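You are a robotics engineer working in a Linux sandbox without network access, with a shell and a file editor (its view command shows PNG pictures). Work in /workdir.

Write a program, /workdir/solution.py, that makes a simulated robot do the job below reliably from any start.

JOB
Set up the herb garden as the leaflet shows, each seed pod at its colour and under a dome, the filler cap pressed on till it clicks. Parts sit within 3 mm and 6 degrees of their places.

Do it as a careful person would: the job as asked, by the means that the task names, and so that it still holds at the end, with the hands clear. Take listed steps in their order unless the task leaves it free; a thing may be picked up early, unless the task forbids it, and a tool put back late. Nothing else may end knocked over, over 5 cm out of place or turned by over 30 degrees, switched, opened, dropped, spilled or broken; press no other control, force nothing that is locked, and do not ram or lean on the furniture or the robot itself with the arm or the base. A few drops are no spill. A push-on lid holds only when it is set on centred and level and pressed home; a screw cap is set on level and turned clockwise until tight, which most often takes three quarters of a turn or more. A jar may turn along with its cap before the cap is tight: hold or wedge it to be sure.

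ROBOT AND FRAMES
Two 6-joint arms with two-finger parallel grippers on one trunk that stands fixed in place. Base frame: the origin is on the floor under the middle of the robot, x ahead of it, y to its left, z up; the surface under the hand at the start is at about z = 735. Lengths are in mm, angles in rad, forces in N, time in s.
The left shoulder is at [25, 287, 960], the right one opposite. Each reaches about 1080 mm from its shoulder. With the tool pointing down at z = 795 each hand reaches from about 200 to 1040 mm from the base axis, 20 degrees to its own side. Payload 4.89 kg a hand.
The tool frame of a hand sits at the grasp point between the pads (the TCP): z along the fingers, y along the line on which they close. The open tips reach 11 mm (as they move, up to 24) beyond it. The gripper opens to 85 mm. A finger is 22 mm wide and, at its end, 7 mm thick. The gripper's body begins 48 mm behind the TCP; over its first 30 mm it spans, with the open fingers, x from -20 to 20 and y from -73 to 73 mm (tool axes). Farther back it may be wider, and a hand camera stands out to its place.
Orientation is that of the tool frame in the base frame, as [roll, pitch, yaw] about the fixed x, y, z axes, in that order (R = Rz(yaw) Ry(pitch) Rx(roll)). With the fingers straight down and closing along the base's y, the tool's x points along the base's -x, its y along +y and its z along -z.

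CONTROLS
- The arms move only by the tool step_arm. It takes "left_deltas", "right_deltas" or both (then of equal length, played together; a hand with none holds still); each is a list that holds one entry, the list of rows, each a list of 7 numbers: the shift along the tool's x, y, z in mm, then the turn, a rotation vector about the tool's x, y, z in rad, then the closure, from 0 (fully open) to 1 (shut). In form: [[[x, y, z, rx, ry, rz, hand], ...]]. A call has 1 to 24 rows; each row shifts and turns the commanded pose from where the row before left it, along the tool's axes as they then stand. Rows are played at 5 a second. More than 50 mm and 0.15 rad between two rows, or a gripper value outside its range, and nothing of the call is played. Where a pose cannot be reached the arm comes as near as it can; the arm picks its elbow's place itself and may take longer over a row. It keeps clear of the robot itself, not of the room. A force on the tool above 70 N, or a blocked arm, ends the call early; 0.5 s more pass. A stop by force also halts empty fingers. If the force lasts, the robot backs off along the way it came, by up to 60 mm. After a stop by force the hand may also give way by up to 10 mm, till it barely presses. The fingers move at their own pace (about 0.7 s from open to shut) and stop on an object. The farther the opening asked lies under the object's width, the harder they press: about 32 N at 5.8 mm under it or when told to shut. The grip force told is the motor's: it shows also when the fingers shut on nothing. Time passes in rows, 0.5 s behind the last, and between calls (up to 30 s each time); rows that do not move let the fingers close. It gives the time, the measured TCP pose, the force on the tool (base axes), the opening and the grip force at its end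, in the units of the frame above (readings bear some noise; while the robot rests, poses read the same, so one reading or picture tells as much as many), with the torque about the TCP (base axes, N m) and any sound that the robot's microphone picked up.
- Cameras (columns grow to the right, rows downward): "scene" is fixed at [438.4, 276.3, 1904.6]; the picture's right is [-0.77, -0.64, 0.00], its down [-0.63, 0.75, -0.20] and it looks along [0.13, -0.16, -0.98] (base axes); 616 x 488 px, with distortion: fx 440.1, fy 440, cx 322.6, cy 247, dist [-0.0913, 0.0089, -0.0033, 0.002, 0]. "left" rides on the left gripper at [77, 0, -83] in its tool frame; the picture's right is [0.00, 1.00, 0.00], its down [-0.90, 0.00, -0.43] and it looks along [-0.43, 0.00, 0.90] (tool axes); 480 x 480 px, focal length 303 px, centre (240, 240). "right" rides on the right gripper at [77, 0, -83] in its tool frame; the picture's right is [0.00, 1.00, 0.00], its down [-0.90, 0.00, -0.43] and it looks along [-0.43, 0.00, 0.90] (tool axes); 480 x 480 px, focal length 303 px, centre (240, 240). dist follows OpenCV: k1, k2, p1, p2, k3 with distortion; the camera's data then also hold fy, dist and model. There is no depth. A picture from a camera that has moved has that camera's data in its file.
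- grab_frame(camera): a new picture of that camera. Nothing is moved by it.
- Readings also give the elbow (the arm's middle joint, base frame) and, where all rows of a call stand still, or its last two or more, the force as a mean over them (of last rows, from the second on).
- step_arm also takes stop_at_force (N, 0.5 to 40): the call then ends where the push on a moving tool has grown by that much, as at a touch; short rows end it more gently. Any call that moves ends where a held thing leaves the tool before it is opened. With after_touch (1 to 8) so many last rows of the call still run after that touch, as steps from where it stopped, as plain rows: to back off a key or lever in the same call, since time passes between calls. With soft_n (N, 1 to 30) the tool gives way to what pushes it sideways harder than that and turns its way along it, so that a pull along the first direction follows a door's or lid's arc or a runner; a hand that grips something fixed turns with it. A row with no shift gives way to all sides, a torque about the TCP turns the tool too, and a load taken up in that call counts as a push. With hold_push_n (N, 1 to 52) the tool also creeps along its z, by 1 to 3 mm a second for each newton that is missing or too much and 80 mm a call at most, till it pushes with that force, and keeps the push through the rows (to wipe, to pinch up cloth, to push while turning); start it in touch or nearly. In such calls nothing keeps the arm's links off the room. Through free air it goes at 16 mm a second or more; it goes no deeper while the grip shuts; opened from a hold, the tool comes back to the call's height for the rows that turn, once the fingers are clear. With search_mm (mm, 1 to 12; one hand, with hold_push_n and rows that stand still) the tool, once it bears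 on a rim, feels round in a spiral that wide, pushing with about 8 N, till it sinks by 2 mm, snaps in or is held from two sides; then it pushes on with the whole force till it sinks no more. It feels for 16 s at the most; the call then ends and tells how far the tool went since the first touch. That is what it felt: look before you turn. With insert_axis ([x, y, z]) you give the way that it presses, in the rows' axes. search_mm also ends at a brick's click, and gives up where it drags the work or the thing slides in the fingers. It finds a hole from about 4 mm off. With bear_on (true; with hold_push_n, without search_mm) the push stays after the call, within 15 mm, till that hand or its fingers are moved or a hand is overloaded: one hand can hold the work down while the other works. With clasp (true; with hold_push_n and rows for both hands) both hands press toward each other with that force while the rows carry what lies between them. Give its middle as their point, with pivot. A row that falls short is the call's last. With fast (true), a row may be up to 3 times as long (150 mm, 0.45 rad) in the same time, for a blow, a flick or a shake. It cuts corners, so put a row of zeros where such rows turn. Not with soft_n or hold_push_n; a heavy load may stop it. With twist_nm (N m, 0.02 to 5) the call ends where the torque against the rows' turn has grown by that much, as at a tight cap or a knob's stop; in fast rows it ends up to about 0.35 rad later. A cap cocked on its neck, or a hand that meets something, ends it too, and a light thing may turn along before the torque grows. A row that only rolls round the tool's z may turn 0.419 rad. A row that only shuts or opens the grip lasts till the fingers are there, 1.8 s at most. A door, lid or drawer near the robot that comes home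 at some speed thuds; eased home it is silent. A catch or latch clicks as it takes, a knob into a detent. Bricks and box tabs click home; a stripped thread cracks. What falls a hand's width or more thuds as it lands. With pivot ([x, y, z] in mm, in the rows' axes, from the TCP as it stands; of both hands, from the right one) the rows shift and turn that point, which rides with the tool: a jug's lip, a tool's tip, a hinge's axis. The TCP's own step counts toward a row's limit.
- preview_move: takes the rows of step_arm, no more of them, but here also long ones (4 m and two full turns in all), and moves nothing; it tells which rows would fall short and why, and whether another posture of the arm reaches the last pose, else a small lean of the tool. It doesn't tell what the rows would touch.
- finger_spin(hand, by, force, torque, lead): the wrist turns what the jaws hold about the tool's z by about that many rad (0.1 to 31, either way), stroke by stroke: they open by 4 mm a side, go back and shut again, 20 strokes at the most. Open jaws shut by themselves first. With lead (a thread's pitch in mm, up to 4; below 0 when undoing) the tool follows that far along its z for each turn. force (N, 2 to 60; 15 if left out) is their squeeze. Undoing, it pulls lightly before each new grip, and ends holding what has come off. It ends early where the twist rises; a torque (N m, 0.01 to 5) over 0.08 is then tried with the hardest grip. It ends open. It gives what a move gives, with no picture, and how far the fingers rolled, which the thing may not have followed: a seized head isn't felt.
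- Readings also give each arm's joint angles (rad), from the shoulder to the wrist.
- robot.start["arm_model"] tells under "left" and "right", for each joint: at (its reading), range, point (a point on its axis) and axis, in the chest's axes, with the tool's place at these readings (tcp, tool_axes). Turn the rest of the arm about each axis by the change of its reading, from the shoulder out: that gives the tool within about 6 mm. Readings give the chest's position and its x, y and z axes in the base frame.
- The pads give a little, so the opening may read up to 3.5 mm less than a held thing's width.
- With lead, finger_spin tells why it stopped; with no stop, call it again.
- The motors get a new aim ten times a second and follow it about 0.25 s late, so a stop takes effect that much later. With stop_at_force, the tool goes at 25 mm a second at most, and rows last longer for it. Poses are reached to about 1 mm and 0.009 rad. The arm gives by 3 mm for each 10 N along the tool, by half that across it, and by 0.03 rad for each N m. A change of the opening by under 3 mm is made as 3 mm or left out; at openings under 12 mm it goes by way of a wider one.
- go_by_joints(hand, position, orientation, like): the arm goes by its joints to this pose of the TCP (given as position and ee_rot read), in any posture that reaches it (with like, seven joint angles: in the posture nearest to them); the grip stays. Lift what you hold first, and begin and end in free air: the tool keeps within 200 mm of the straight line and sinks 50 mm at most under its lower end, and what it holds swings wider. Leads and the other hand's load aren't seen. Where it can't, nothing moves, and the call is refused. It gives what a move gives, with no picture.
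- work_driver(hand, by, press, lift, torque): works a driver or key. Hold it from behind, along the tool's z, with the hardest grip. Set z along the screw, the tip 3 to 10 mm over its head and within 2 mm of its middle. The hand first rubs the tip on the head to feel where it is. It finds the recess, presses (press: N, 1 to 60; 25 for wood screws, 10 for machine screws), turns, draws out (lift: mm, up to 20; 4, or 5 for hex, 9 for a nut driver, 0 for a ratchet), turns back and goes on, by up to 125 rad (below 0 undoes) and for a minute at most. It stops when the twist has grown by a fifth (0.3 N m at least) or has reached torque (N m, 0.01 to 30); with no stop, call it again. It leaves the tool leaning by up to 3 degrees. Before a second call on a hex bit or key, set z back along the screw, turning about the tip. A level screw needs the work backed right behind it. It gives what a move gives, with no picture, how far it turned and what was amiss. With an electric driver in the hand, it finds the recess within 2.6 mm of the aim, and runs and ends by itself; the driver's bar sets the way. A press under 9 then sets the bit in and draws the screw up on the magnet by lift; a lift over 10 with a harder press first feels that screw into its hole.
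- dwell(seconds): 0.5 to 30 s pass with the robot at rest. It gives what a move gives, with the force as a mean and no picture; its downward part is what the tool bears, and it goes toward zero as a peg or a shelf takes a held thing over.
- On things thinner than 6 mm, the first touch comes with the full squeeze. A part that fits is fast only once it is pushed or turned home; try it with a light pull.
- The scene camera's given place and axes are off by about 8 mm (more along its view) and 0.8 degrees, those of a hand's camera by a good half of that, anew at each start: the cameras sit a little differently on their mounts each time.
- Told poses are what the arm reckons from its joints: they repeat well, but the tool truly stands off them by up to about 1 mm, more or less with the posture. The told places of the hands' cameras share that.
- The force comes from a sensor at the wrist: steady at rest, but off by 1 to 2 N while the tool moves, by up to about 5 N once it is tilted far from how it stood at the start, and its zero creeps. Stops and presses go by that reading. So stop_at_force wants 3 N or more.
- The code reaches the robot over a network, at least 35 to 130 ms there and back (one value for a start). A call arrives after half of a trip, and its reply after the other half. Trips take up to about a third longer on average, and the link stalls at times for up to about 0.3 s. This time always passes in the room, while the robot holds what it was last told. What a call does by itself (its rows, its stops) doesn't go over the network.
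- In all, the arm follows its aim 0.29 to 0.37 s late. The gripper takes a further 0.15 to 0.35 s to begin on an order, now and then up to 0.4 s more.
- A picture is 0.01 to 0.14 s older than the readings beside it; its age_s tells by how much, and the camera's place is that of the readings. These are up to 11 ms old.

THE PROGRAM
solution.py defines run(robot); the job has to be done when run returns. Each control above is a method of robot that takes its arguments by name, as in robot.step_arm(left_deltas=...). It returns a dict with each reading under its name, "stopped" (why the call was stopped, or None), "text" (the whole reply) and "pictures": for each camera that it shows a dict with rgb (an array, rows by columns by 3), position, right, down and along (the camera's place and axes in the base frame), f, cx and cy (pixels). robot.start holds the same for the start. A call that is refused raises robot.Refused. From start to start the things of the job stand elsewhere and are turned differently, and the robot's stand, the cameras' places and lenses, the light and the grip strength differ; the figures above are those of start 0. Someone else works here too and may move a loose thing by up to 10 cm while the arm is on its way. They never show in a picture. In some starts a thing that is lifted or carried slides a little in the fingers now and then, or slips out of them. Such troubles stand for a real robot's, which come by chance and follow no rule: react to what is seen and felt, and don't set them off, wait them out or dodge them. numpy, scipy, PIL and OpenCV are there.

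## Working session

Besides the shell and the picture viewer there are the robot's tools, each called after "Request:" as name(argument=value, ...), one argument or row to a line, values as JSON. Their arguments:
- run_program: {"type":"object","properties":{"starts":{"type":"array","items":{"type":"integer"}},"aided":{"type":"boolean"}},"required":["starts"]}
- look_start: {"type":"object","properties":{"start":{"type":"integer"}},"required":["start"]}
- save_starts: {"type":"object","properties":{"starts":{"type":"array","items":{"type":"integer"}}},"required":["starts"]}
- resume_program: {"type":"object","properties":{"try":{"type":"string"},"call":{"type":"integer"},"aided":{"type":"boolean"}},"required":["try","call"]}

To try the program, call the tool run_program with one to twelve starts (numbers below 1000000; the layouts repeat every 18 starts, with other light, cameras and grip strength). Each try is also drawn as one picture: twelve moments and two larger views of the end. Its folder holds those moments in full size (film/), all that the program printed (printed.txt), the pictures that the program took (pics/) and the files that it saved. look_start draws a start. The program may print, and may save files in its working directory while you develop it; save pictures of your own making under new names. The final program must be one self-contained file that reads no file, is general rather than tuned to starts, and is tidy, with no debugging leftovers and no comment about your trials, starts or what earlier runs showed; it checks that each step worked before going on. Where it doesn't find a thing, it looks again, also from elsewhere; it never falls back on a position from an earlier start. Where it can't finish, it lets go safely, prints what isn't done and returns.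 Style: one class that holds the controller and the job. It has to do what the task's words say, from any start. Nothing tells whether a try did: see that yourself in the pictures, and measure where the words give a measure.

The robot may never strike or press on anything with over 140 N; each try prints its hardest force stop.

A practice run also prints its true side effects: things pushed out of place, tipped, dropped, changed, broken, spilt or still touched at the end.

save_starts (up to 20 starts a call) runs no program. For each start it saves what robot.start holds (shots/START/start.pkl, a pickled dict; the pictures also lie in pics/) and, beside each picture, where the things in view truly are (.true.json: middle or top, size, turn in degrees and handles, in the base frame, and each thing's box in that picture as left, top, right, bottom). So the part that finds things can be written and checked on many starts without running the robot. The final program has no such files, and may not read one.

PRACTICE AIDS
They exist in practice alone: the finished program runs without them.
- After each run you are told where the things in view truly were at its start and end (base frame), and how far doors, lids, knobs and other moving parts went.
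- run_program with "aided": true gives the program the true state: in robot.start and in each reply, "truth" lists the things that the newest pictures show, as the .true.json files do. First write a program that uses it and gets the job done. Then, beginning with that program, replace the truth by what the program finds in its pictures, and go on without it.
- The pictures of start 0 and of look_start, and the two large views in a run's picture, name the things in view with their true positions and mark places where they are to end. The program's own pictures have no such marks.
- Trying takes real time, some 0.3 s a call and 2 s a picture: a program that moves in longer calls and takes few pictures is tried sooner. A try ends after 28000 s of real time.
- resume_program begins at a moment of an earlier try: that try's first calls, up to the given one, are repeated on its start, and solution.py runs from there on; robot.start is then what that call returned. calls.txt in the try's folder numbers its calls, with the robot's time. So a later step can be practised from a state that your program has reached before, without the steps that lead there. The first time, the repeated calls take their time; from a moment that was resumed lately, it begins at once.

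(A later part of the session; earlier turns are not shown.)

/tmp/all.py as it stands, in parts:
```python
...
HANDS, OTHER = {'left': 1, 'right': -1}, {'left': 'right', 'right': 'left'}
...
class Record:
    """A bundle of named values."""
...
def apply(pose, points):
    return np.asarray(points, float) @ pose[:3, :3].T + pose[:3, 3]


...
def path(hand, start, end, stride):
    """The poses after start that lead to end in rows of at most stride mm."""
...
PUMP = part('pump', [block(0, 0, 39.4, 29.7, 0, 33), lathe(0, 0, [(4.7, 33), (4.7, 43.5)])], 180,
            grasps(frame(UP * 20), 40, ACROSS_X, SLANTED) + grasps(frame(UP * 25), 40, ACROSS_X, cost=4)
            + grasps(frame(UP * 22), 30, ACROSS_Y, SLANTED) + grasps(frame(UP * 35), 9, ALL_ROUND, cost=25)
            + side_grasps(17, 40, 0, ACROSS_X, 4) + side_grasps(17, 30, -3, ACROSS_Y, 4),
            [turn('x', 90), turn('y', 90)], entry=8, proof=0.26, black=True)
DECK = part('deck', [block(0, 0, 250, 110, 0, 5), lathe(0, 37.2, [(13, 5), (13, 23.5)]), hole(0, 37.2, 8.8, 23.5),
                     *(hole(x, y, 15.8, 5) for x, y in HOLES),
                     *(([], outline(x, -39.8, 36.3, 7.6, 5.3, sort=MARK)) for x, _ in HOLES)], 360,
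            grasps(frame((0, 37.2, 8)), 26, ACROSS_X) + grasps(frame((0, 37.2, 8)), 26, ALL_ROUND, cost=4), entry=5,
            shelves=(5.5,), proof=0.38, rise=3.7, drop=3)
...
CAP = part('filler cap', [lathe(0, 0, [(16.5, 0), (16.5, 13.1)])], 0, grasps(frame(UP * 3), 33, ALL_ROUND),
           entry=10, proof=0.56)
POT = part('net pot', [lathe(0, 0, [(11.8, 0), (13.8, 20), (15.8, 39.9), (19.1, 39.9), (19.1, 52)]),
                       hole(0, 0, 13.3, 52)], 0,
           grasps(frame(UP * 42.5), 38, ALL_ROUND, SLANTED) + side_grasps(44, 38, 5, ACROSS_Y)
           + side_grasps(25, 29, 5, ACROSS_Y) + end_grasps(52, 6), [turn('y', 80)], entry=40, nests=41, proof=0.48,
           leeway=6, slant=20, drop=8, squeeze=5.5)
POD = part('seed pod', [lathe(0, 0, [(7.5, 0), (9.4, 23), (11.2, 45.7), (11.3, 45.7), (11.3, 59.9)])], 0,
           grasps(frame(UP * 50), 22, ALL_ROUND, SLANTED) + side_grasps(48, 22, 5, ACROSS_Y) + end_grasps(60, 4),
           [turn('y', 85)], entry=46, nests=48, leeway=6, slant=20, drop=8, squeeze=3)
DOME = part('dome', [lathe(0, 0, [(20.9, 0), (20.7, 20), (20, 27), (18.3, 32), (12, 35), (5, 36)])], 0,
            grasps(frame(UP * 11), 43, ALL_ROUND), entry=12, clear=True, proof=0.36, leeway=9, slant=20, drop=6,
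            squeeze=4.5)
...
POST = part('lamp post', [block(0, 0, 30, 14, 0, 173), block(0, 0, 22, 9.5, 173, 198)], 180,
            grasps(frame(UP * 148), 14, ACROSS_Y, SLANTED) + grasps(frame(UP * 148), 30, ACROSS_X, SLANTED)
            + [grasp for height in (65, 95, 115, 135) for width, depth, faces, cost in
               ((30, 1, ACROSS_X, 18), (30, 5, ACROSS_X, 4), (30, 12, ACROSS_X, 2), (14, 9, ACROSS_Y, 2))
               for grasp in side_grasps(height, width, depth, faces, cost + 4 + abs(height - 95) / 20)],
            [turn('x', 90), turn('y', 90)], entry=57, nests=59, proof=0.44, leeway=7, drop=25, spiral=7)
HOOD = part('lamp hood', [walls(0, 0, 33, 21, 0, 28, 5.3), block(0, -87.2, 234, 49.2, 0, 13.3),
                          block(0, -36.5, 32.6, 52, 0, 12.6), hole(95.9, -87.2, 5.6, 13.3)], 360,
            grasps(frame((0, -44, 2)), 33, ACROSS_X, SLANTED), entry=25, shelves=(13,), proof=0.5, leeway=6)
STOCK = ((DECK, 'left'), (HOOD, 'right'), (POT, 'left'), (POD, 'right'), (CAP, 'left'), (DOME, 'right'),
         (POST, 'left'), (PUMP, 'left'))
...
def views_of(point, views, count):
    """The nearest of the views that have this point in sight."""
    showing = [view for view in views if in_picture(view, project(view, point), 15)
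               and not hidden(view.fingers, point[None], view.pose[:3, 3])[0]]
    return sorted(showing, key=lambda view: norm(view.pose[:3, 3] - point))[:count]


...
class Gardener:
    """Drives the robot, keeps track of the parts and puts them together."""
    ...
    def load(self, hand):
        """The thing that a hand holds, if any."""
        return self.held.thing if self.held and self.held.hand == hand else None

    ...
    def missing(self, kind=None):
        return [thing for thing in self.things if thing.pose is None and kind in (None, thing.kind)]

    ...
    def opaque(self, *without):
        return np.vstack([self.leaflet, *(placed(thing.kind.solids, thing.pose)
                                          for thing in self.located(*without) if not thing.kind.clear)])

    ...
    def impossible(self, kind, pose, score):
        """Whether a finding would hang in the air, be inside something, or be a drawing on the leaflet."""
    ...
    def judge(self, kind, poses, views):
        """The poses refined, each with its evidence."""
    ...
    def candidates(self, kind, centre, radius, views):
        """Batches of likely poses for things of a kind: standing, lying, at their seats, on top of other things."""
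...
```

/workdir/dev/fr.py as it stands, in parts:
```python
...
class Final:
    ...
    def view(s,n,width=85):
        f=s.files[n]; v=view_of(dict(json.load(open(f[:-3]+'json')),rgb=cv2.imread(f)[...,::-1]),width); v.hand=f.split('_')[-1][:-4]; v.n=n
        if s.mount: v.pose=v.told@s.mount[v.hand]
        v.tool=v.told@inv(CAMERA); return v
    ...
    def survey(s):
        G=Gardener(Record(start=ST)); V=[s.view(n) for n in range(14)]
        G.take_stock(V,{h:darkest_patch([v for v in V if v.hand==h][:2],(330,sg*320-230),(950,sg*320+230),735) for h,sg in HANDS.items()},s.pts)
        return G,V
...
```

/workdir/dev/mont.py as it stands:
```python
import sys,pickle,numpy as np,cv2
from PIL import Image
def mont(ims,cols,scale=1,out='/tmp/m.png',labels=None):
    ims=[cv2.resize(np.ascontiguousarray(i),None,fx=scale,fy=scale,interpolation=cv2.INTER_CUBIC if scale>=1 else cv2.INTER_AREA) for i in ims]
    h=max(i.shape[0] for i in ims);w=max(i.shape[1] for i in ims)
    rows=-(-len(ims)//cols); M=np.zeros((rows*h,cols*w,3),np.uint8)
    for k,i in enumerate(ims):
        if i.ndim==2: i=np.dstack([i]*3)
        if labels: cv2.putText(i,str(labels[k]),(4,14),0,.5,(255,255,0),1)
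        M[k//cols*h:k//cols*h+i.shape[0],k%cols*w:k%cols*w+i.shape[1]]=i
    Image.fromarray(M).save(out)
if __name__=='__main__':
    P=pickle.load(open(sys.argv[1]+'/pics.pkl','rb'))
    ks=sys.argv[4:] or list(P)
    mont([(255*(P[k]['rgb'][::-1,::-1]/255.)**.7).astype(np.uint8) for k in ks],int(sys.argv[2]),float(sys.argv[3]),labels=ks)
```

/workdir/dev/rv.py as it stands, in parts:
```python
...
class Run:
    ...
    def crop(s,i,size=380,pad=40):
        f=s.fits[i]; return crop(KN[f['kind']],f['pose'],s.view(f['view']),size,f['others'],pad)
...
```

View /tmp/m.png

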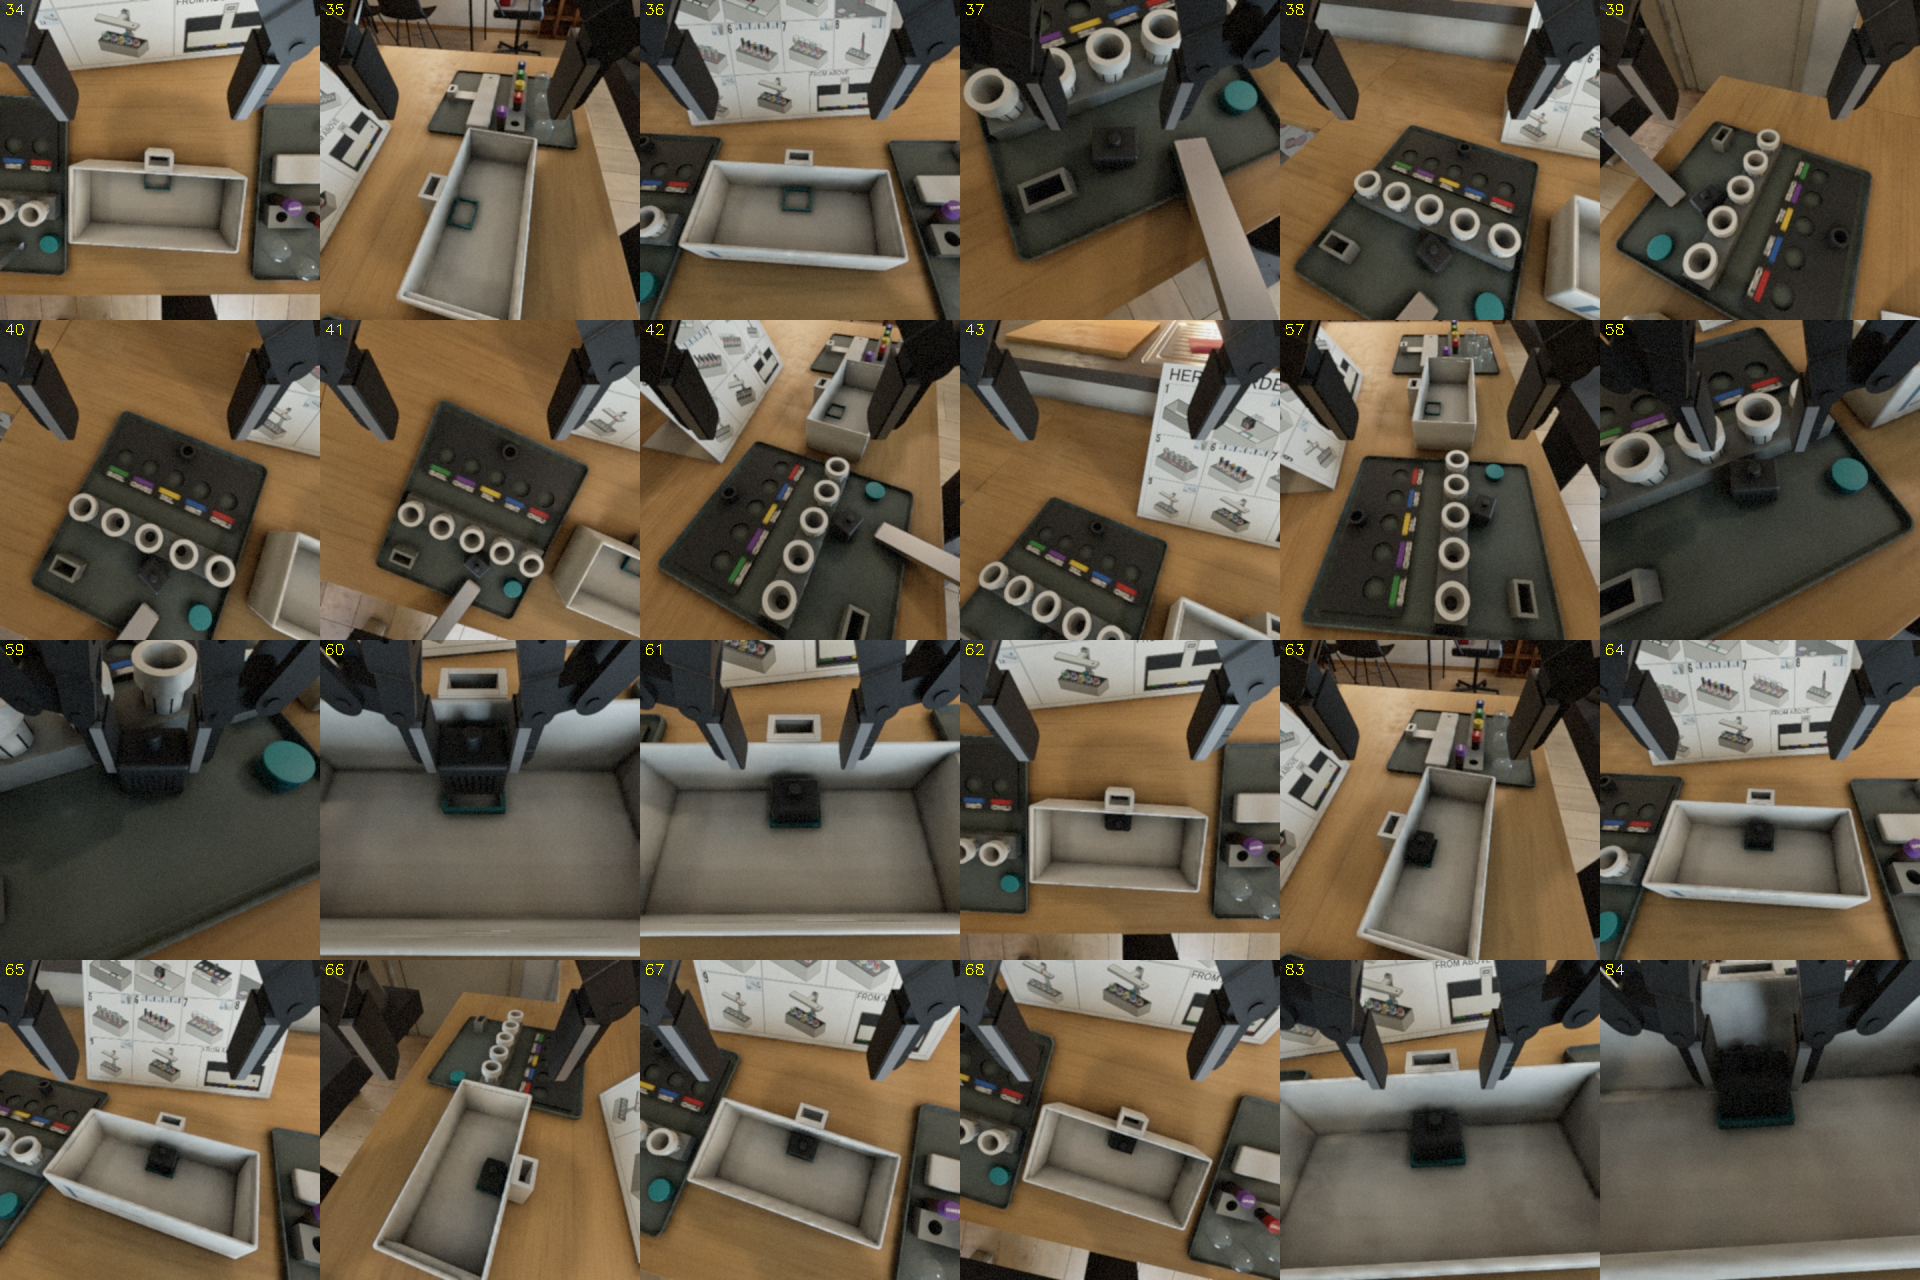

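```bash
cd /workdir/dev && cat > q.py <<'EOF'
from off import *
def quality(f):
    im=cv2.imread(f).astype(np.float32); g=im.mean(2)
    hp=im-cv2.GaussianBlur(im,(0,0),1.5); lo=cv2.GaussianBlur(g,(0,0),3)
    gm=np.hypot(cv2.Sobel(cv2.GaussianBlur(g,(0,0),2),-1,1,0),cv2.Sobel(cv2.GaussianBlur(g,(0,0),2),-1,0,1))/8
    flat=cv2.dilate(gm,np.ones((5,5)))<0.8
    dark=flat&(lo<35); mid=flat&(lo>60)
    sd=lambda m:(1.48*np.median(np.abs(hp[m].mean(1))),1.48*np.median(np.abs(hp[m][:,0]-hp[m][:,2]))) if m.sum()>50 else (0,0)
    G=lambda s:np.hypot(*(cv2.Scharr(cv2.GaussianBlur(g,(0,0),s),-1,a,1-a) for a in(0,1)))/32
    g1,g2=G(0.5),G(2.0); m=(g2>np.percentile(g2,99))&(g1>=cv2.dilate(g1,np.ones((3,3)))-1)
    r=np.median(g1[m]/g2[m]); blur=np.sqrt(max((4-r*r*.25)/(r*r-1),0))
    return g.mean(),*sd(dark),*sd(mid),blur
if __name__=='__main__':
    seen=set()
    for d in sorted(glob.glob('../runs/*'),key=lambda d:int(d.split('start')[1])):
        s=int(d.split('start')[1])
        if s in seen or not os.path.exists(d+'/pics/000_left.png'): continue
        seen.add(s); print(s,*(np.round(quality(d+f'/pics/000_{h}.png'),1) for h in HANDS))
EOF
python q.py; python - <<'EOF'
import sys; sys.path.insert(0,'/workdir/dev')
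from fr import *
R=Final('023_start50')
ims=[]
for n,(x,y) in ((2,(100,0)),(4,(170,0)),(3,(320,90)),(6,(20,110)),(64,(160,210)),(63,(230,90))):
    im=cv2.imread(R.files[n])[y:y+160,x:x+160,::-1]; ims.append(cv2.resize(np.clip(im*3.,0,255).astype(np.uint8),None,fx=3,fy=3,interpolation=cv2.INTER_NEAREST))
mont(ims,3)
EOF
```

```text
0 [88.9  1.3  1.   1.4  1.   0.7] [111.2   0.7   0.6   0.9   0.6   0.8]
1 [77.1  0.5  0.6  0.8  0.6  0.7] [119.3   1.1   0.8   1.3   0.9   0.8]
2 [76.8  0.9  0.7  1.1  0.7  0.6] [94.4  0.7  0.6  1.   0.6  0.7]
3 [83.7  0.7  0.6  1.   0.6  0.7] [95.1  0.8  0.6  1.1  0.7  0.9]
4 [69.3  0.8  0.6  1.1  0.7  0.7] [81.3  1.2  0.9  1.6  0.9  0.7]
5 [77.5  1.5  1.   1.8  1.1  0.6] [91.2  1.2  0.9  1.6  0.9  0.7]
6 [80.6  1.6  1.1  2.   1.2  0.7] [114.3   1.3   0.9   1.5   0.9   0.9]
7 [74.9  1.4  1.   1.6  1.   0.9] [101.2   1.    0.8   1.5   0.8   0.6]
8 [62.2  0.6  0.6  1.1  0.6  0.7] [89.4  1.5  1.1  1.6  1.1  0.9]
9 [76.1  0.6  0.5  1.   0.6  0.5] [106.4   0.5   0.5   1.    0.6   0.5]
10 [102.    0.8   0.7   1.2   0.7   0.5] [103.9   1.4   1.1   1.6   1.1   1. ]
11 [80.8  0.6  0.6  1.   0.6  0.8] [94.8  0.8  0.6  1.1  0.7  0.8]
12 [60.7  1.6  1.1  1.8  1.1  0.7] [93.3  1.6  1.1  2.   1.2  0.5]
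13 [88.3  1.2  0.9  1.8  0.9  0.5] [119.1   0.6   0.6   1.    0.6   0.6]
14 [74.5  1.5  1.   1.7  1.1  0.6] [94.7  1.7  1.3  1.8  1.2  1.1]
15 [92.5  1.1  0.8  1.2  0.8  1.1] [94.2  0.5  0.6  1.1  0.6  0.7]
16 [78.8  0.7  0.6  1.1  0.6  0.8] [104.3   0.9   0.7   1.    0.7   1.1]
17 [78.8  1.   0.7  1.5  0.8  0.6] [91.   0.6  0.5  1.   0.6  0.7]
18 [95.2  1.   0.7  1.2  0.7  0.6] [120.8   1.6   1.1   1.9   1.1   0.6]
19 [64.4  1.5  1.   1.8  1.1  0.5] [90.6  0.6  0.5  1.1  0.6  0.5]
20 [86.   1.2  0.8  1.4  0.9  0.7] [99.5  0.6  0.6  1.1  0.6  0.6]
21 [83.1  0.7  0.6  1.   0.6  0.7] [108.8   1.    0.7   1.1   0.7   0.9]
22 [100.6   1.4   1.    1.7   1.    0.6] [111.7   0.7   0.6   1.1   0.6   0.7]
23 [48.1  1.1  0.8  1.2  0.8  0.7] [93.9  1.3  1.   1.7  1.   0.6]
24 [77.   0.9  0.7  1.2  0.7  0.8] [92.2  0.7  0.6  1.2  0.6  0.6]
25 [91.1  1.   0.8  1.4  0.8  0.8] [118.6   0.9   0.7   1.2   0.7   0.8]
26 [51.1  1.1  0.8  1.5  0.9  0.5] [81.4  1.2  0.9  1.6  0.9  0.6]
27 [93.8  0.9  0.7  1.1  0.7  1.2] [106.    0.7   0.6   1.2   0.6   0.7]
28 [84.3  2.   1.3  2.1  1.4  0.4] [107.6   1.    0.8   1.4   0.8   0.7]
29 [76.   1.1  0.8  1.4  0.9  0.8] [103.5   1.2   0.9   1.5   0.9   0.7]
30 [75.7  1.8  1.2  1.9  1.3  0.9] [112.1   1.6   1.1   1.9   1.1   0.6]
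31 [67.2  0.9  0.7  1.5  0.7  0.6] [80.   1.1  0.8  1.3  0.9  1. ]
32 [71.6  1.1  0.8  1.4  0.9  0.5] [81.1  1.9  1.3  2.1  1.3  0.8]
33 [89.1  1.9  1.4  2.   1.4  1. ] [106.6   0.7   0.6   1.    0.6   0.9]
34 [75.   0.7  0.6  1.2  0.6  0.7] [75.3  1.   0.8  1.6  0.8  0.6]
35 [75.1  0.6  0.5  1.1  0.6  0.5] [102.9   0.6   0.6   1.    0.6   0.8]
36 [66.2  1.8  1.2  1.9  1.3  0.8] [79.6  1.5  1.1  2.2  1.1  0.5]
37 [94.1  0.7  0.6  1.   0.6  0.6] [127.3   0.6   0.6   0.9   0.6   0.6]
38 [63.   0.9  0.7  1.1  0.7  0.8] [78.5  0.8  0.6  1.3  0.7  0.5]
39 [79.5  0.9  0.7  1.2  0.7  0.6] [106.5   0.9   0.7   1.2   0.8   0.9]
40 [90.   0.8  0.6  1.   0.7  0.8] [97.1  1.   0.8  1.2  0.8  0.9]
41 [61.1  1.6  1.1  1.6  1.1  1.1] [85.5  1.8  1.2  2.1  1.2  0.5]
42 [68.   1.4  1.   2.   1.1  0.5] [85.5  0.8  0.7  1.1  0.7  0.9]
43 [69.1  0.9  0.7  1.4  0.8  0.6] [104.7   1.7   1.2   1.9   1.2   0.8]
44 [71.7  1.2  0.9  1.4  0.9  0.8] [108.7   0.9   0.7   1.1   0.7   0.9]
45 [92.9  1.6  1.1  1.7  1.1  1. ] [98.   0.7  0.6  1.1  0.6  0.6]
46 [77.4  1.6  1.1  1.7  1.1  0.8] [99.6  0.6  0.5  0.9  0.6  0.7]
47 [70.   0.6  0.6  1.   0.6  0.7] [98.2  1.   0.8  1.3  0.8  0.7]
48 [108.6   0.7   0.6   1.    0.6   0.7] [103.9   1.1   0.8   1.3   0.8   0.7]
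49 [82.2  1.   0.7  1.3  0.8  0.7] [111.1   0.9   0.7   1.1   0.7   0.9]
50 [68.6  1.9  1.3  2.   1.4  1.1] [98.4  1.   0.8  1.3  0.8  0.8]
51 [87.4  0.7  0.6  0.9  0.6  0.9] [104.    0.8   0.6   1.3   0.6   0.7]
52 [84.2  0.9  0.7  1.3  0.8  0.6] [102.1   0.9   0.7   1.4   0.7   0.7]
53 [81.8  1.   0.7  1.3  0.8  0.5] [95.8  1.1  0.8  1.4  0.8  0.6]
54 [69.7  0.7  0.5  1.1  0.6  0.5] [92.6  1.   0.8  1.2  0.8  1.1]
55 [62.   1.3  0.9  1.4  0.9  0.7] [89.7  1.3  1.   1.6  1.   0.7]
56 [63.4  1.4  1.   1.6  1.   0.6] [83.9  0.7  0.6  1.1  0.6  0.7]
57 [92.5  1.5  1.1  1.8  1.1  0.7] [114.6   0.7   0.5   0.9   0.6   0.6]
58 [87.2  1.3  0.9  1.4  0.9  1. ] [101.8   1.4   1.    1.9   1.    0.6]
```

View /tmp/m.png

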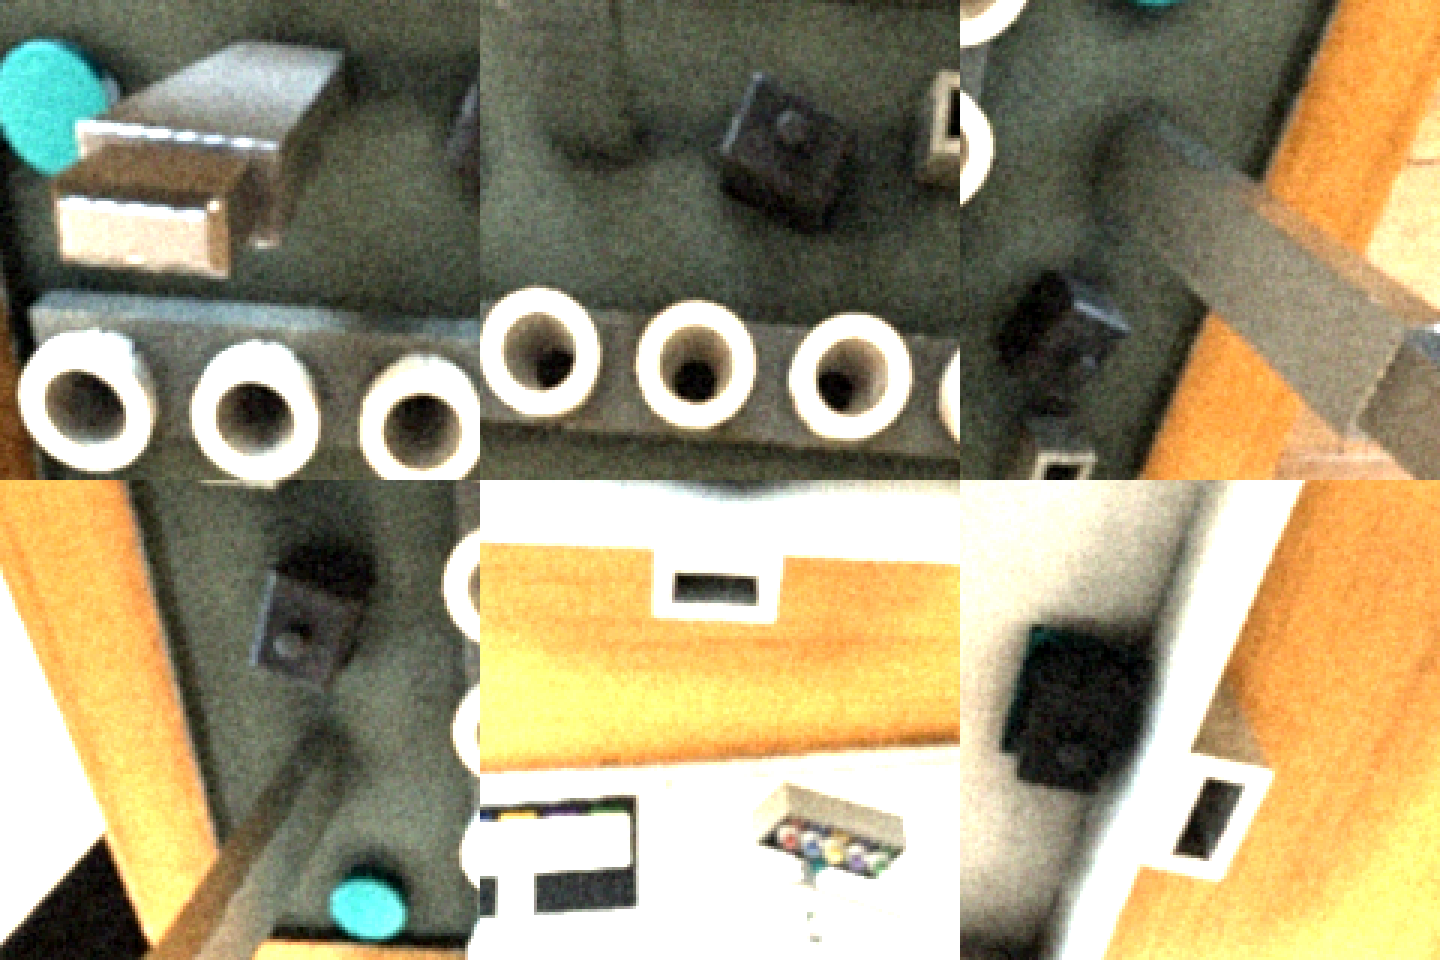

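```bash
cd /workdir/dev && cat > b1.py <<'EOF'
# caches, per recorded survey, the found poses and the best false candidates
from fr import *
def runs():
    seen={}
    for d in sorted(glob.glob('../runs/0*')):
        n=os.path.basename(d)
        if n[:3] in('018','019','021','023') or int(n[:3])>23 and len(glob.glob(d+'/pics/*.png'))>60: seen.setdefault(n[4:],n)
    return list(seen.values())
def data(name):
    f=f'/tmp/b1_{name}.pkl'
    if not os.path.exists(f):
        R=Final(name); POST.proof=0.39 if name=='023_start50' else .44; G,V=R.survey(); F={}
        for kind,hand in STOCK:
            tray,large=G.trays[hand].pose,kind.size[0]>200
            fs=[x for poses in G.candidates(kind,apply(tray,(0,91*large,0)),70 if large else 240,V) for x in G.judge(kind,poses,V)]
            F[kind.name]=[x.pose for x in sorted(fs,key=lambda x:-x.score)[:60] if not G.impossible(kind,x.pose,x.score)][:6]
        pickle.dump(([t.pose for t in G.things],G.leaflet,F),open(f,'wb')); print(name,[t.kind.name for t in G.missing()],flush=True)
    return pickle.load(open(f,'rb'))
if __name__=='__main__':
    for n in runs()[int(sys.argv[1])::2]: data(n)
EOF
(python b1.py 0 > /tmp/b1_0.txt 2>&1 &  python b1.py 1 > /tmp/b1_1.txt 2>&1; wait; cat /tmp/b1_?.txt | tr '\n' ' ')
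```

```text
Still running in the background as job /tmp/bash_jobs.1000/048e12c53db5 (pid 9091).
```

```bash
cd /workdir/dev && cat /tmp/b1_?.txt | tr '\n' ' '; cat > b2.py <<'EOF'
# true and false evidence under a variant of the picture filter
from b1 import *
import off
def grain(rgb):
    return 1.48*float(np.median(np.abs(rgb-cv2.GaussianBlur(rgb,(0,0),1.5))))
def variant(name):
    if name=='none': return lambda x:x
    k,*a=name.split(':'); a=list(map(float,a))
    if k=='bil': return lambda x:cv2.bilateralFilter(x,int(a[0]),a[1]*grain(x),a[2])
    if k=='fix': return lambda x:cv2.bilateralFilter(x,int(a[0]),a[1],a[2])
    if k=='bil2': return lambda x:cv2.bilateralFilter(cv2.bilateralFilter(x,int(a[0]),a[1]*grain(x),a[2]),int(a[0]),a[1]/2*grain(x),a[2])
    if k=='nlm': return lambda x:cv2.fastNlMeansDenoising((x*64).astype(np.uint16),h=[64*a[0]*grain(x)],templateWindowSize=int(a[1]),searchWindowSize=int(a[2]),normType=cv2.NORM_L1).astype(np.float32)/64
    if k=='lee':
        def f(x):
            m=cv2.GaussianBlur(x,(0,0),a[0]); v=cv2.GaussianBlur(((x-m)**2).mean(2),(0,0),1.5); n=np.percentile(v,35)
            return m+(x-m)*(v**2/(v**2+(a[1]*n)**2))[...,None]
        return f
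mv=off.make_view
if __name__=='__main__':
  for name in sys.argv[1:]:
    f=variant(name); T=[0]
    def mv2(rgb,*a):
        t=time.time(); x=f(np.ascontiguousarray(rgb,np.float32)); T[0]=time.time()-t; return mv(x,*a)
    off.make_view=mv2; TR={}; FA={}
    for n in [n for n in runs() if int(n.split('start')[1]) in (50,41,33,30,36,23,26,45,46,56,32,43,35,48,27,58)]:
        P,leaf,F=data(n); R=Final(n); V=[R.view(i) for i in range(14)]; G=Gardener(Record(start=ST)); G.leaflet=leaf
        for t,p in zip(G.things,P): t.pose=p
        for t in G.things:
            if t.kind in (PUMP,POST,DECK,DOME,CAP) and t.pose is not None:
                p,t.pose=t.pose,None; TR.setdefault(t.kind.name,[]).append(next(G.judge(t.kind,[p],V)).score); t.pose=p
        for k in (PUMP,POST,DOME,CAP): FA.setdefault(k.name,[]).append(max([x.score for x in G.judge(k,F[k.name][:4],V)]+[0]))
    print(name,f'{T[0]:.2f}s',' | '.join(f'{k[-4:]} T {np.min(TR[k]):.2f} {np.percentile(TR[k],15):.2f} {np.median(TR[k]):.2f}'+(f' F {np.median(FA[k]):.2f} {np.max(FA[k]):.2f}' if k in FA else '') for k in TR),flush=True)
EOF
```

```text
018_start17 [] 018_start20 [] 018_start25 [] 018_start27 [] 018_start34 [] 019_start31 [] 019_start33 [] 019_start37 [] 021_start35 [] 018_start18 [] 018_start23 [] 018_start26 [] 018_start30 [] 018_start39 [] 019_start32 [] 019_start36 [] 019_start38 [] 
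```

```bash
cd /workdir/dev && while [ ! -f /tmp/bash_jobs.1000/048e12c53db5/rc ]; do sleep 5; done; cat /tmp/b1_?.txt | grep -vc '\[\]'; cat /tmp/b1_?.txt | wc -l
```

```text
1
36
```

```bash
cd /workdir/dev && (python b2.py none bil:7:10:1.5 nlm:1.5:5:11 lee:1.4:4 > /tmp/o1 2>&1 & python b2.py fix:7:15:1.5 bil2:7:10:1.5 lee:1.0:4 bil:5:10:1.0 > /tmp/o2 2>&1; wait; cat /tmp/o1 /tmp/o2)
```

```text
none 0.00s pump T 0.27 0.29 0.36 F 0.25 0.32 | deck T 0.40 0.45 0.49 |  cap T 0.68 0.69 0.74 F 0.63 0.72 | dome T 0.40 0.48 0.53 F 0.29 0.32 | post T 0.40 0.49 0.57 F 0.37 0.55
bil:7:10:1.5 0.01s pump T 0.29 0.32 0.37 F 0.25 0.33 | deck T 0.42 0.46 0.50 |  cap T 0.68 0.72 0.77 F 0.65 0.73 | dome T 0.39 0.47 0.52 F 0.30 0.33 | post T 0.44 0.51 0.59 F 0.37 0.55
nlm:1.5:5:11 0.11s pump T 0.33 0.36 0.41 F 0.26 0.34 | deck T 0.48 0.51 0.54 |  cap T 0.69 0.73 0.78 F 0.66 0.73 | dome T 0.48 0.52 0.57 F 0.31 0.34 | post T 0.48 0.53 0.60 F 0.38 0.56
lee:1.4:4 0.01s pump T 0.28 0.31 0.37 F 0.25 0.33 | deck T 0.41 0.46 0.49 |  cap T 0.69 0.72 0.76 F 0.65 0.73 | dome T 0.40 0.48 0.53 F 0.30 0.33 | post T 0.43 0.51 0.59 F 0.37 0.55
fix:7:15:1.5 0.01s pump T 0.30 0.32 0.38 F 0.26 0.33 | deck T 0.43 0.48 0.50 |  cap T 0.68 0.72 0.77 F 0.65 0.73 | dome T 0.43 0.49 0.54 F 0.30 0.33 | post T 0.44 0.52 0.59 F 0.37 0.55
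bil2:7:10:1.5 0.03s pump T 0.29 0.31 0.37 F 0.24 0.33 | deck T 0.41 0.45 0.49 |  cap T 0.69 0.72 0.76 F 0.66 0.73 | dome T 0.39 0.46 0.52 F 0.31 0.34 | post T 0.45 0.52 0.59 F 0.37 0.55
lee:1.0:4 0.01s pump T 0.28 0.31 0.37 F 0.25 0.33 | deck T 0.41 0.46 0.49 |  cap T 0.68 0.71 0.76 F 0.64 0.73 | dome T 0.40 0.48 0.53 F 0.30 0.33 | post T 0.43 0.50 0.58 F 0.37 0.55
bil:5:10:1.0 0.01s pump T 0.29 0.31 0.37 F 0.25 0.32 | deck T 0.42 0.46 0.50 |  cap T 0.68 0.71 0.76 F 0.65 0.73 | dome T 0.40 0.48 0.52 F 0.30 0.33 | post T 0.43 0.51 0.58 F 0.37 0.55
```

```bash
cd /workdir/dev; grep -v '\[\]' /tmp/b1_?.txt; (python b2.py nlm:1.5:5:7 nlm:2.2:5:11 nlm:1.5:7:15 > /tmp/o1 2>&1 & python b2.py nlm:1.1:5:11 nlm:1.5:3:11 nlm:2.2:5:7 > /tmp/o2 2>&1; wait; cat /tmp/o1 /tmp/o2)
```

```text
/tmp/b1_1.txt:021_start46 ['lamp post']
nlm:1.5:5:7 0.05s pump T 0.33 0.35 0.41 F 0.26 0.33 | deck T 0.47 0.50 0.54 |  cap T 0.69 0.73 0.78 F 0.65 0.73 | dome T 0.48 0.53 0.57 F 0.31 0.34 | post T 0.48 0.53 0.60 F 0.38 0.56
nlm:2.2:5:11 0.10s pump T 0.32 0.33 0.40 F 0.26 0.33 | deck T 0.47 0.49 0.53 |  cap T 0.70 0.74 0.79 F 0.66 0.74 | dome T 0.45 0.51 0.56 F 0.31 0.34 | post T 0.48 0.54 0.61 F 0.38 0.56
nlm:1.5:7:15 0.19s pump T 0.33 0.35 0.41 F 0.25 0.33 | deck T 0.48 0.50 0.54 |  cap T 0.69 0.73 0.79 F 0.65 0.73 | dome T 0.47 0.52 0.56 F 0.31 0.34 | post T 0.49 0.53 0.61 F 0.38 0.56
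nlm:1.1:5:11 0.10s pump T 0.32 0.35 0.40 F 0.25 0.33 | deck T 0.46 0.50 0.53 |  cap T 0.69 0.73 0.77 F 0.65 0.73 | dome T 0.47 0.52 0.56 F 0.31 0.34 | post T 0.47 0.52 0.60 F 0.38 0.56
nlm:1.5:3:11 0.10s pump T 0.32 0.35 0.40 F 0.26 0.33 | deck T 0.46 0.50 0.53 |  cap T 0.69 0.73 0.78 F 0.65 0.73 | dome T 0.46 0.52 0.56 F 0.31 0.34 | post T 0.47 0.53 0.60 F 0.38 0.56
nlm:2.2:5:7 0.05s pump T 0.32 0.34 0.40 F 0.26 0.33 | deck T 0.46 0.49 0.53 |  cap T 0.70 0.73 0.78 F 0.65 0.73 | dome T 0.46 0.51 0.56 F 0.31 0.34 | post T 0.47 0.53 0.60 F 0.38 0.56
```

```bash
cd /workdir/dev && cat > b3.py <<'EOF'
from b1 import *
out=[]
for n in runs():
    P,leaf,F=data(n); R=Final(n); V=[R.view(i) for i in range(14)]; G=Gardener(Record(start=ST)); G.leaflet=leaf
    for t,p in zip(G.things,P): t.pose=p
    for k in (PUMP,POST,CAP,POT,POD,DOME,DECK,HOOD):
        fs=[x for x in G.judge(k,F[k.name][:3],V) if not G.impossible(k,x.pose,x.score)]
        if fs:
            x=max(fs,key=lambda x:x.score)
            if x.score>0: out.append((k.name,x.score,n,ps(inv(G.trays[dict(STOCK)[k]].pose)@x.pose),crop(k,x.pose,views_of(apply(x.pose,k.middle),V,1)[0],300,G.opaque(),60)))
ims=[];L=[]
for k in (PUMP,POST,CAP,POT,POD,DOME,DECK,HOOD):
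    o=sorted([o for o in out if o[0]==k.name],key=lambda o:-o[1]); print(k.name,k.proof,[round(float(a[1]),2) for a in o[:12]])
    for a in o[:6 if k in(PUMP,POST) else 4 if k in (CAP,POT) else 2 if k in(POD,DOME) else 0]: ims.append(a[4]); L.append(f'{a[0][-4:]} {a[1]:.2f} {a[2][9:]}'); print('   ',a[2],a[3])
mont(ims,6,labels=L)
EOF
python b3.py
```

```text
pump 0.26 [0.32, 0.31, 0.29, 0.29, 0.29, 0.29, 0.28, 0.28, 0.27, 0.27, 0.27, 0.26]
    018_start30 (2.1,4.3,12.3 y177.6 t88.1)
    021_start48 (2.5,4.1,12.9 y179.3 t84.5)
    023_start49 (-2.5,87.1,36.3 y135.9 t93.5)
    023_start58 (5.9,3.6,19.2 y58.7 t85.2)
    021_start35 (-0.9,88.1,31.0 y24.2 t90.4)
    021_start40 (-73.9,16.8,13.1 y87.9 t91.3)
lamp post 0.44 [0.55, 0.55, 0.54, 0.51, 0.48, 0.47, 0.46, 0.41, 0.41, 0.4, 0.39, 0.39]
    018_start25 (-137.7,18.0,30.9 y27.1 t85.9)
    021_start43 (-137.7,18.0,30.5 y27.2 t86.0)
    021_start40 (-20.1,60.9,33.0 y-5.9 t90.3)
    023_start58 (-20.3,60.6,32.5 y-5.9 t90.1)
    018_start23 (188.2,212.8,19.2 y62.0 t82.8)
    019_start31 (48.0,587.2,10.8 y91.7 t90.5)
filler cap 0.56 [0.64, 0.63, 0.63, 0.63, 0.62, 0.62, 0.62, 0.61, 0.6, 0.6, 0.6, 0.6]
    019_start33 (-52.4,-25.0,32.1 y88.9 t0.0)
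    021_start43 (0.3,-25.3,31.9 y89.4 t0.0)
    021_start45 (-52.3,-27.1,24.7 y83.6 t0.0)
    021_start41 (-52.5,-25.1,32.5 y83.8 t0.0)
net pot 0.48 [0.32, 0.32, 0.31, 0.3, 0.29, 0.29, 0.29, 0.29, 0.28, 0.28, 0.28, 0.27]
    023_start54 (49.3,83.0,19.9 y-91.9 t83.6)
    021_start42 (-187.1,-263.4,9.7 y91.0 t78.4)
    018_start23 (239.8,212.9,15.5 y-29.0 t91.4)
    018_start30 (94.8,90.2,17.1 y-98.7 t83.5)
seed pod 0.4 [0.42, 0.39, 0.39, 0.38, 0.38, 0.37, 0.36, 0.36, 0.34, 0.33, 0.33, 0.32]
    019_start38 (-200.3,-42.1,17.9 y123.1 t89.7)
    023_start52 (-105.6,-30.4,19.1 y89.5 t0.0)
dome 0.36 [0.39, 0.37, 0.32, 0.31, 0.31, 0.31, 0.31, 0.31, 0.31, 0.3, 0.3, 0.3]
    023_start52 (-156.6,232.2,-0.7 y88.5 t0.0)
    018_start39 (-225.9,213.7,-0.3 y91.7 t0.0)
deck 0.38 [0.42, 0.41, 0.41, 0.39, 0.39, 0.39, 0.38, 0.38, 0.38, 0.38, 0.38, 0.37]
lamp hood 0.5 [0.42, 0.4, 0.29, 0.28, 0.28, 0.28, 0.28, 0.27, 0.27, 0.27, 0.27, 0.27]
```

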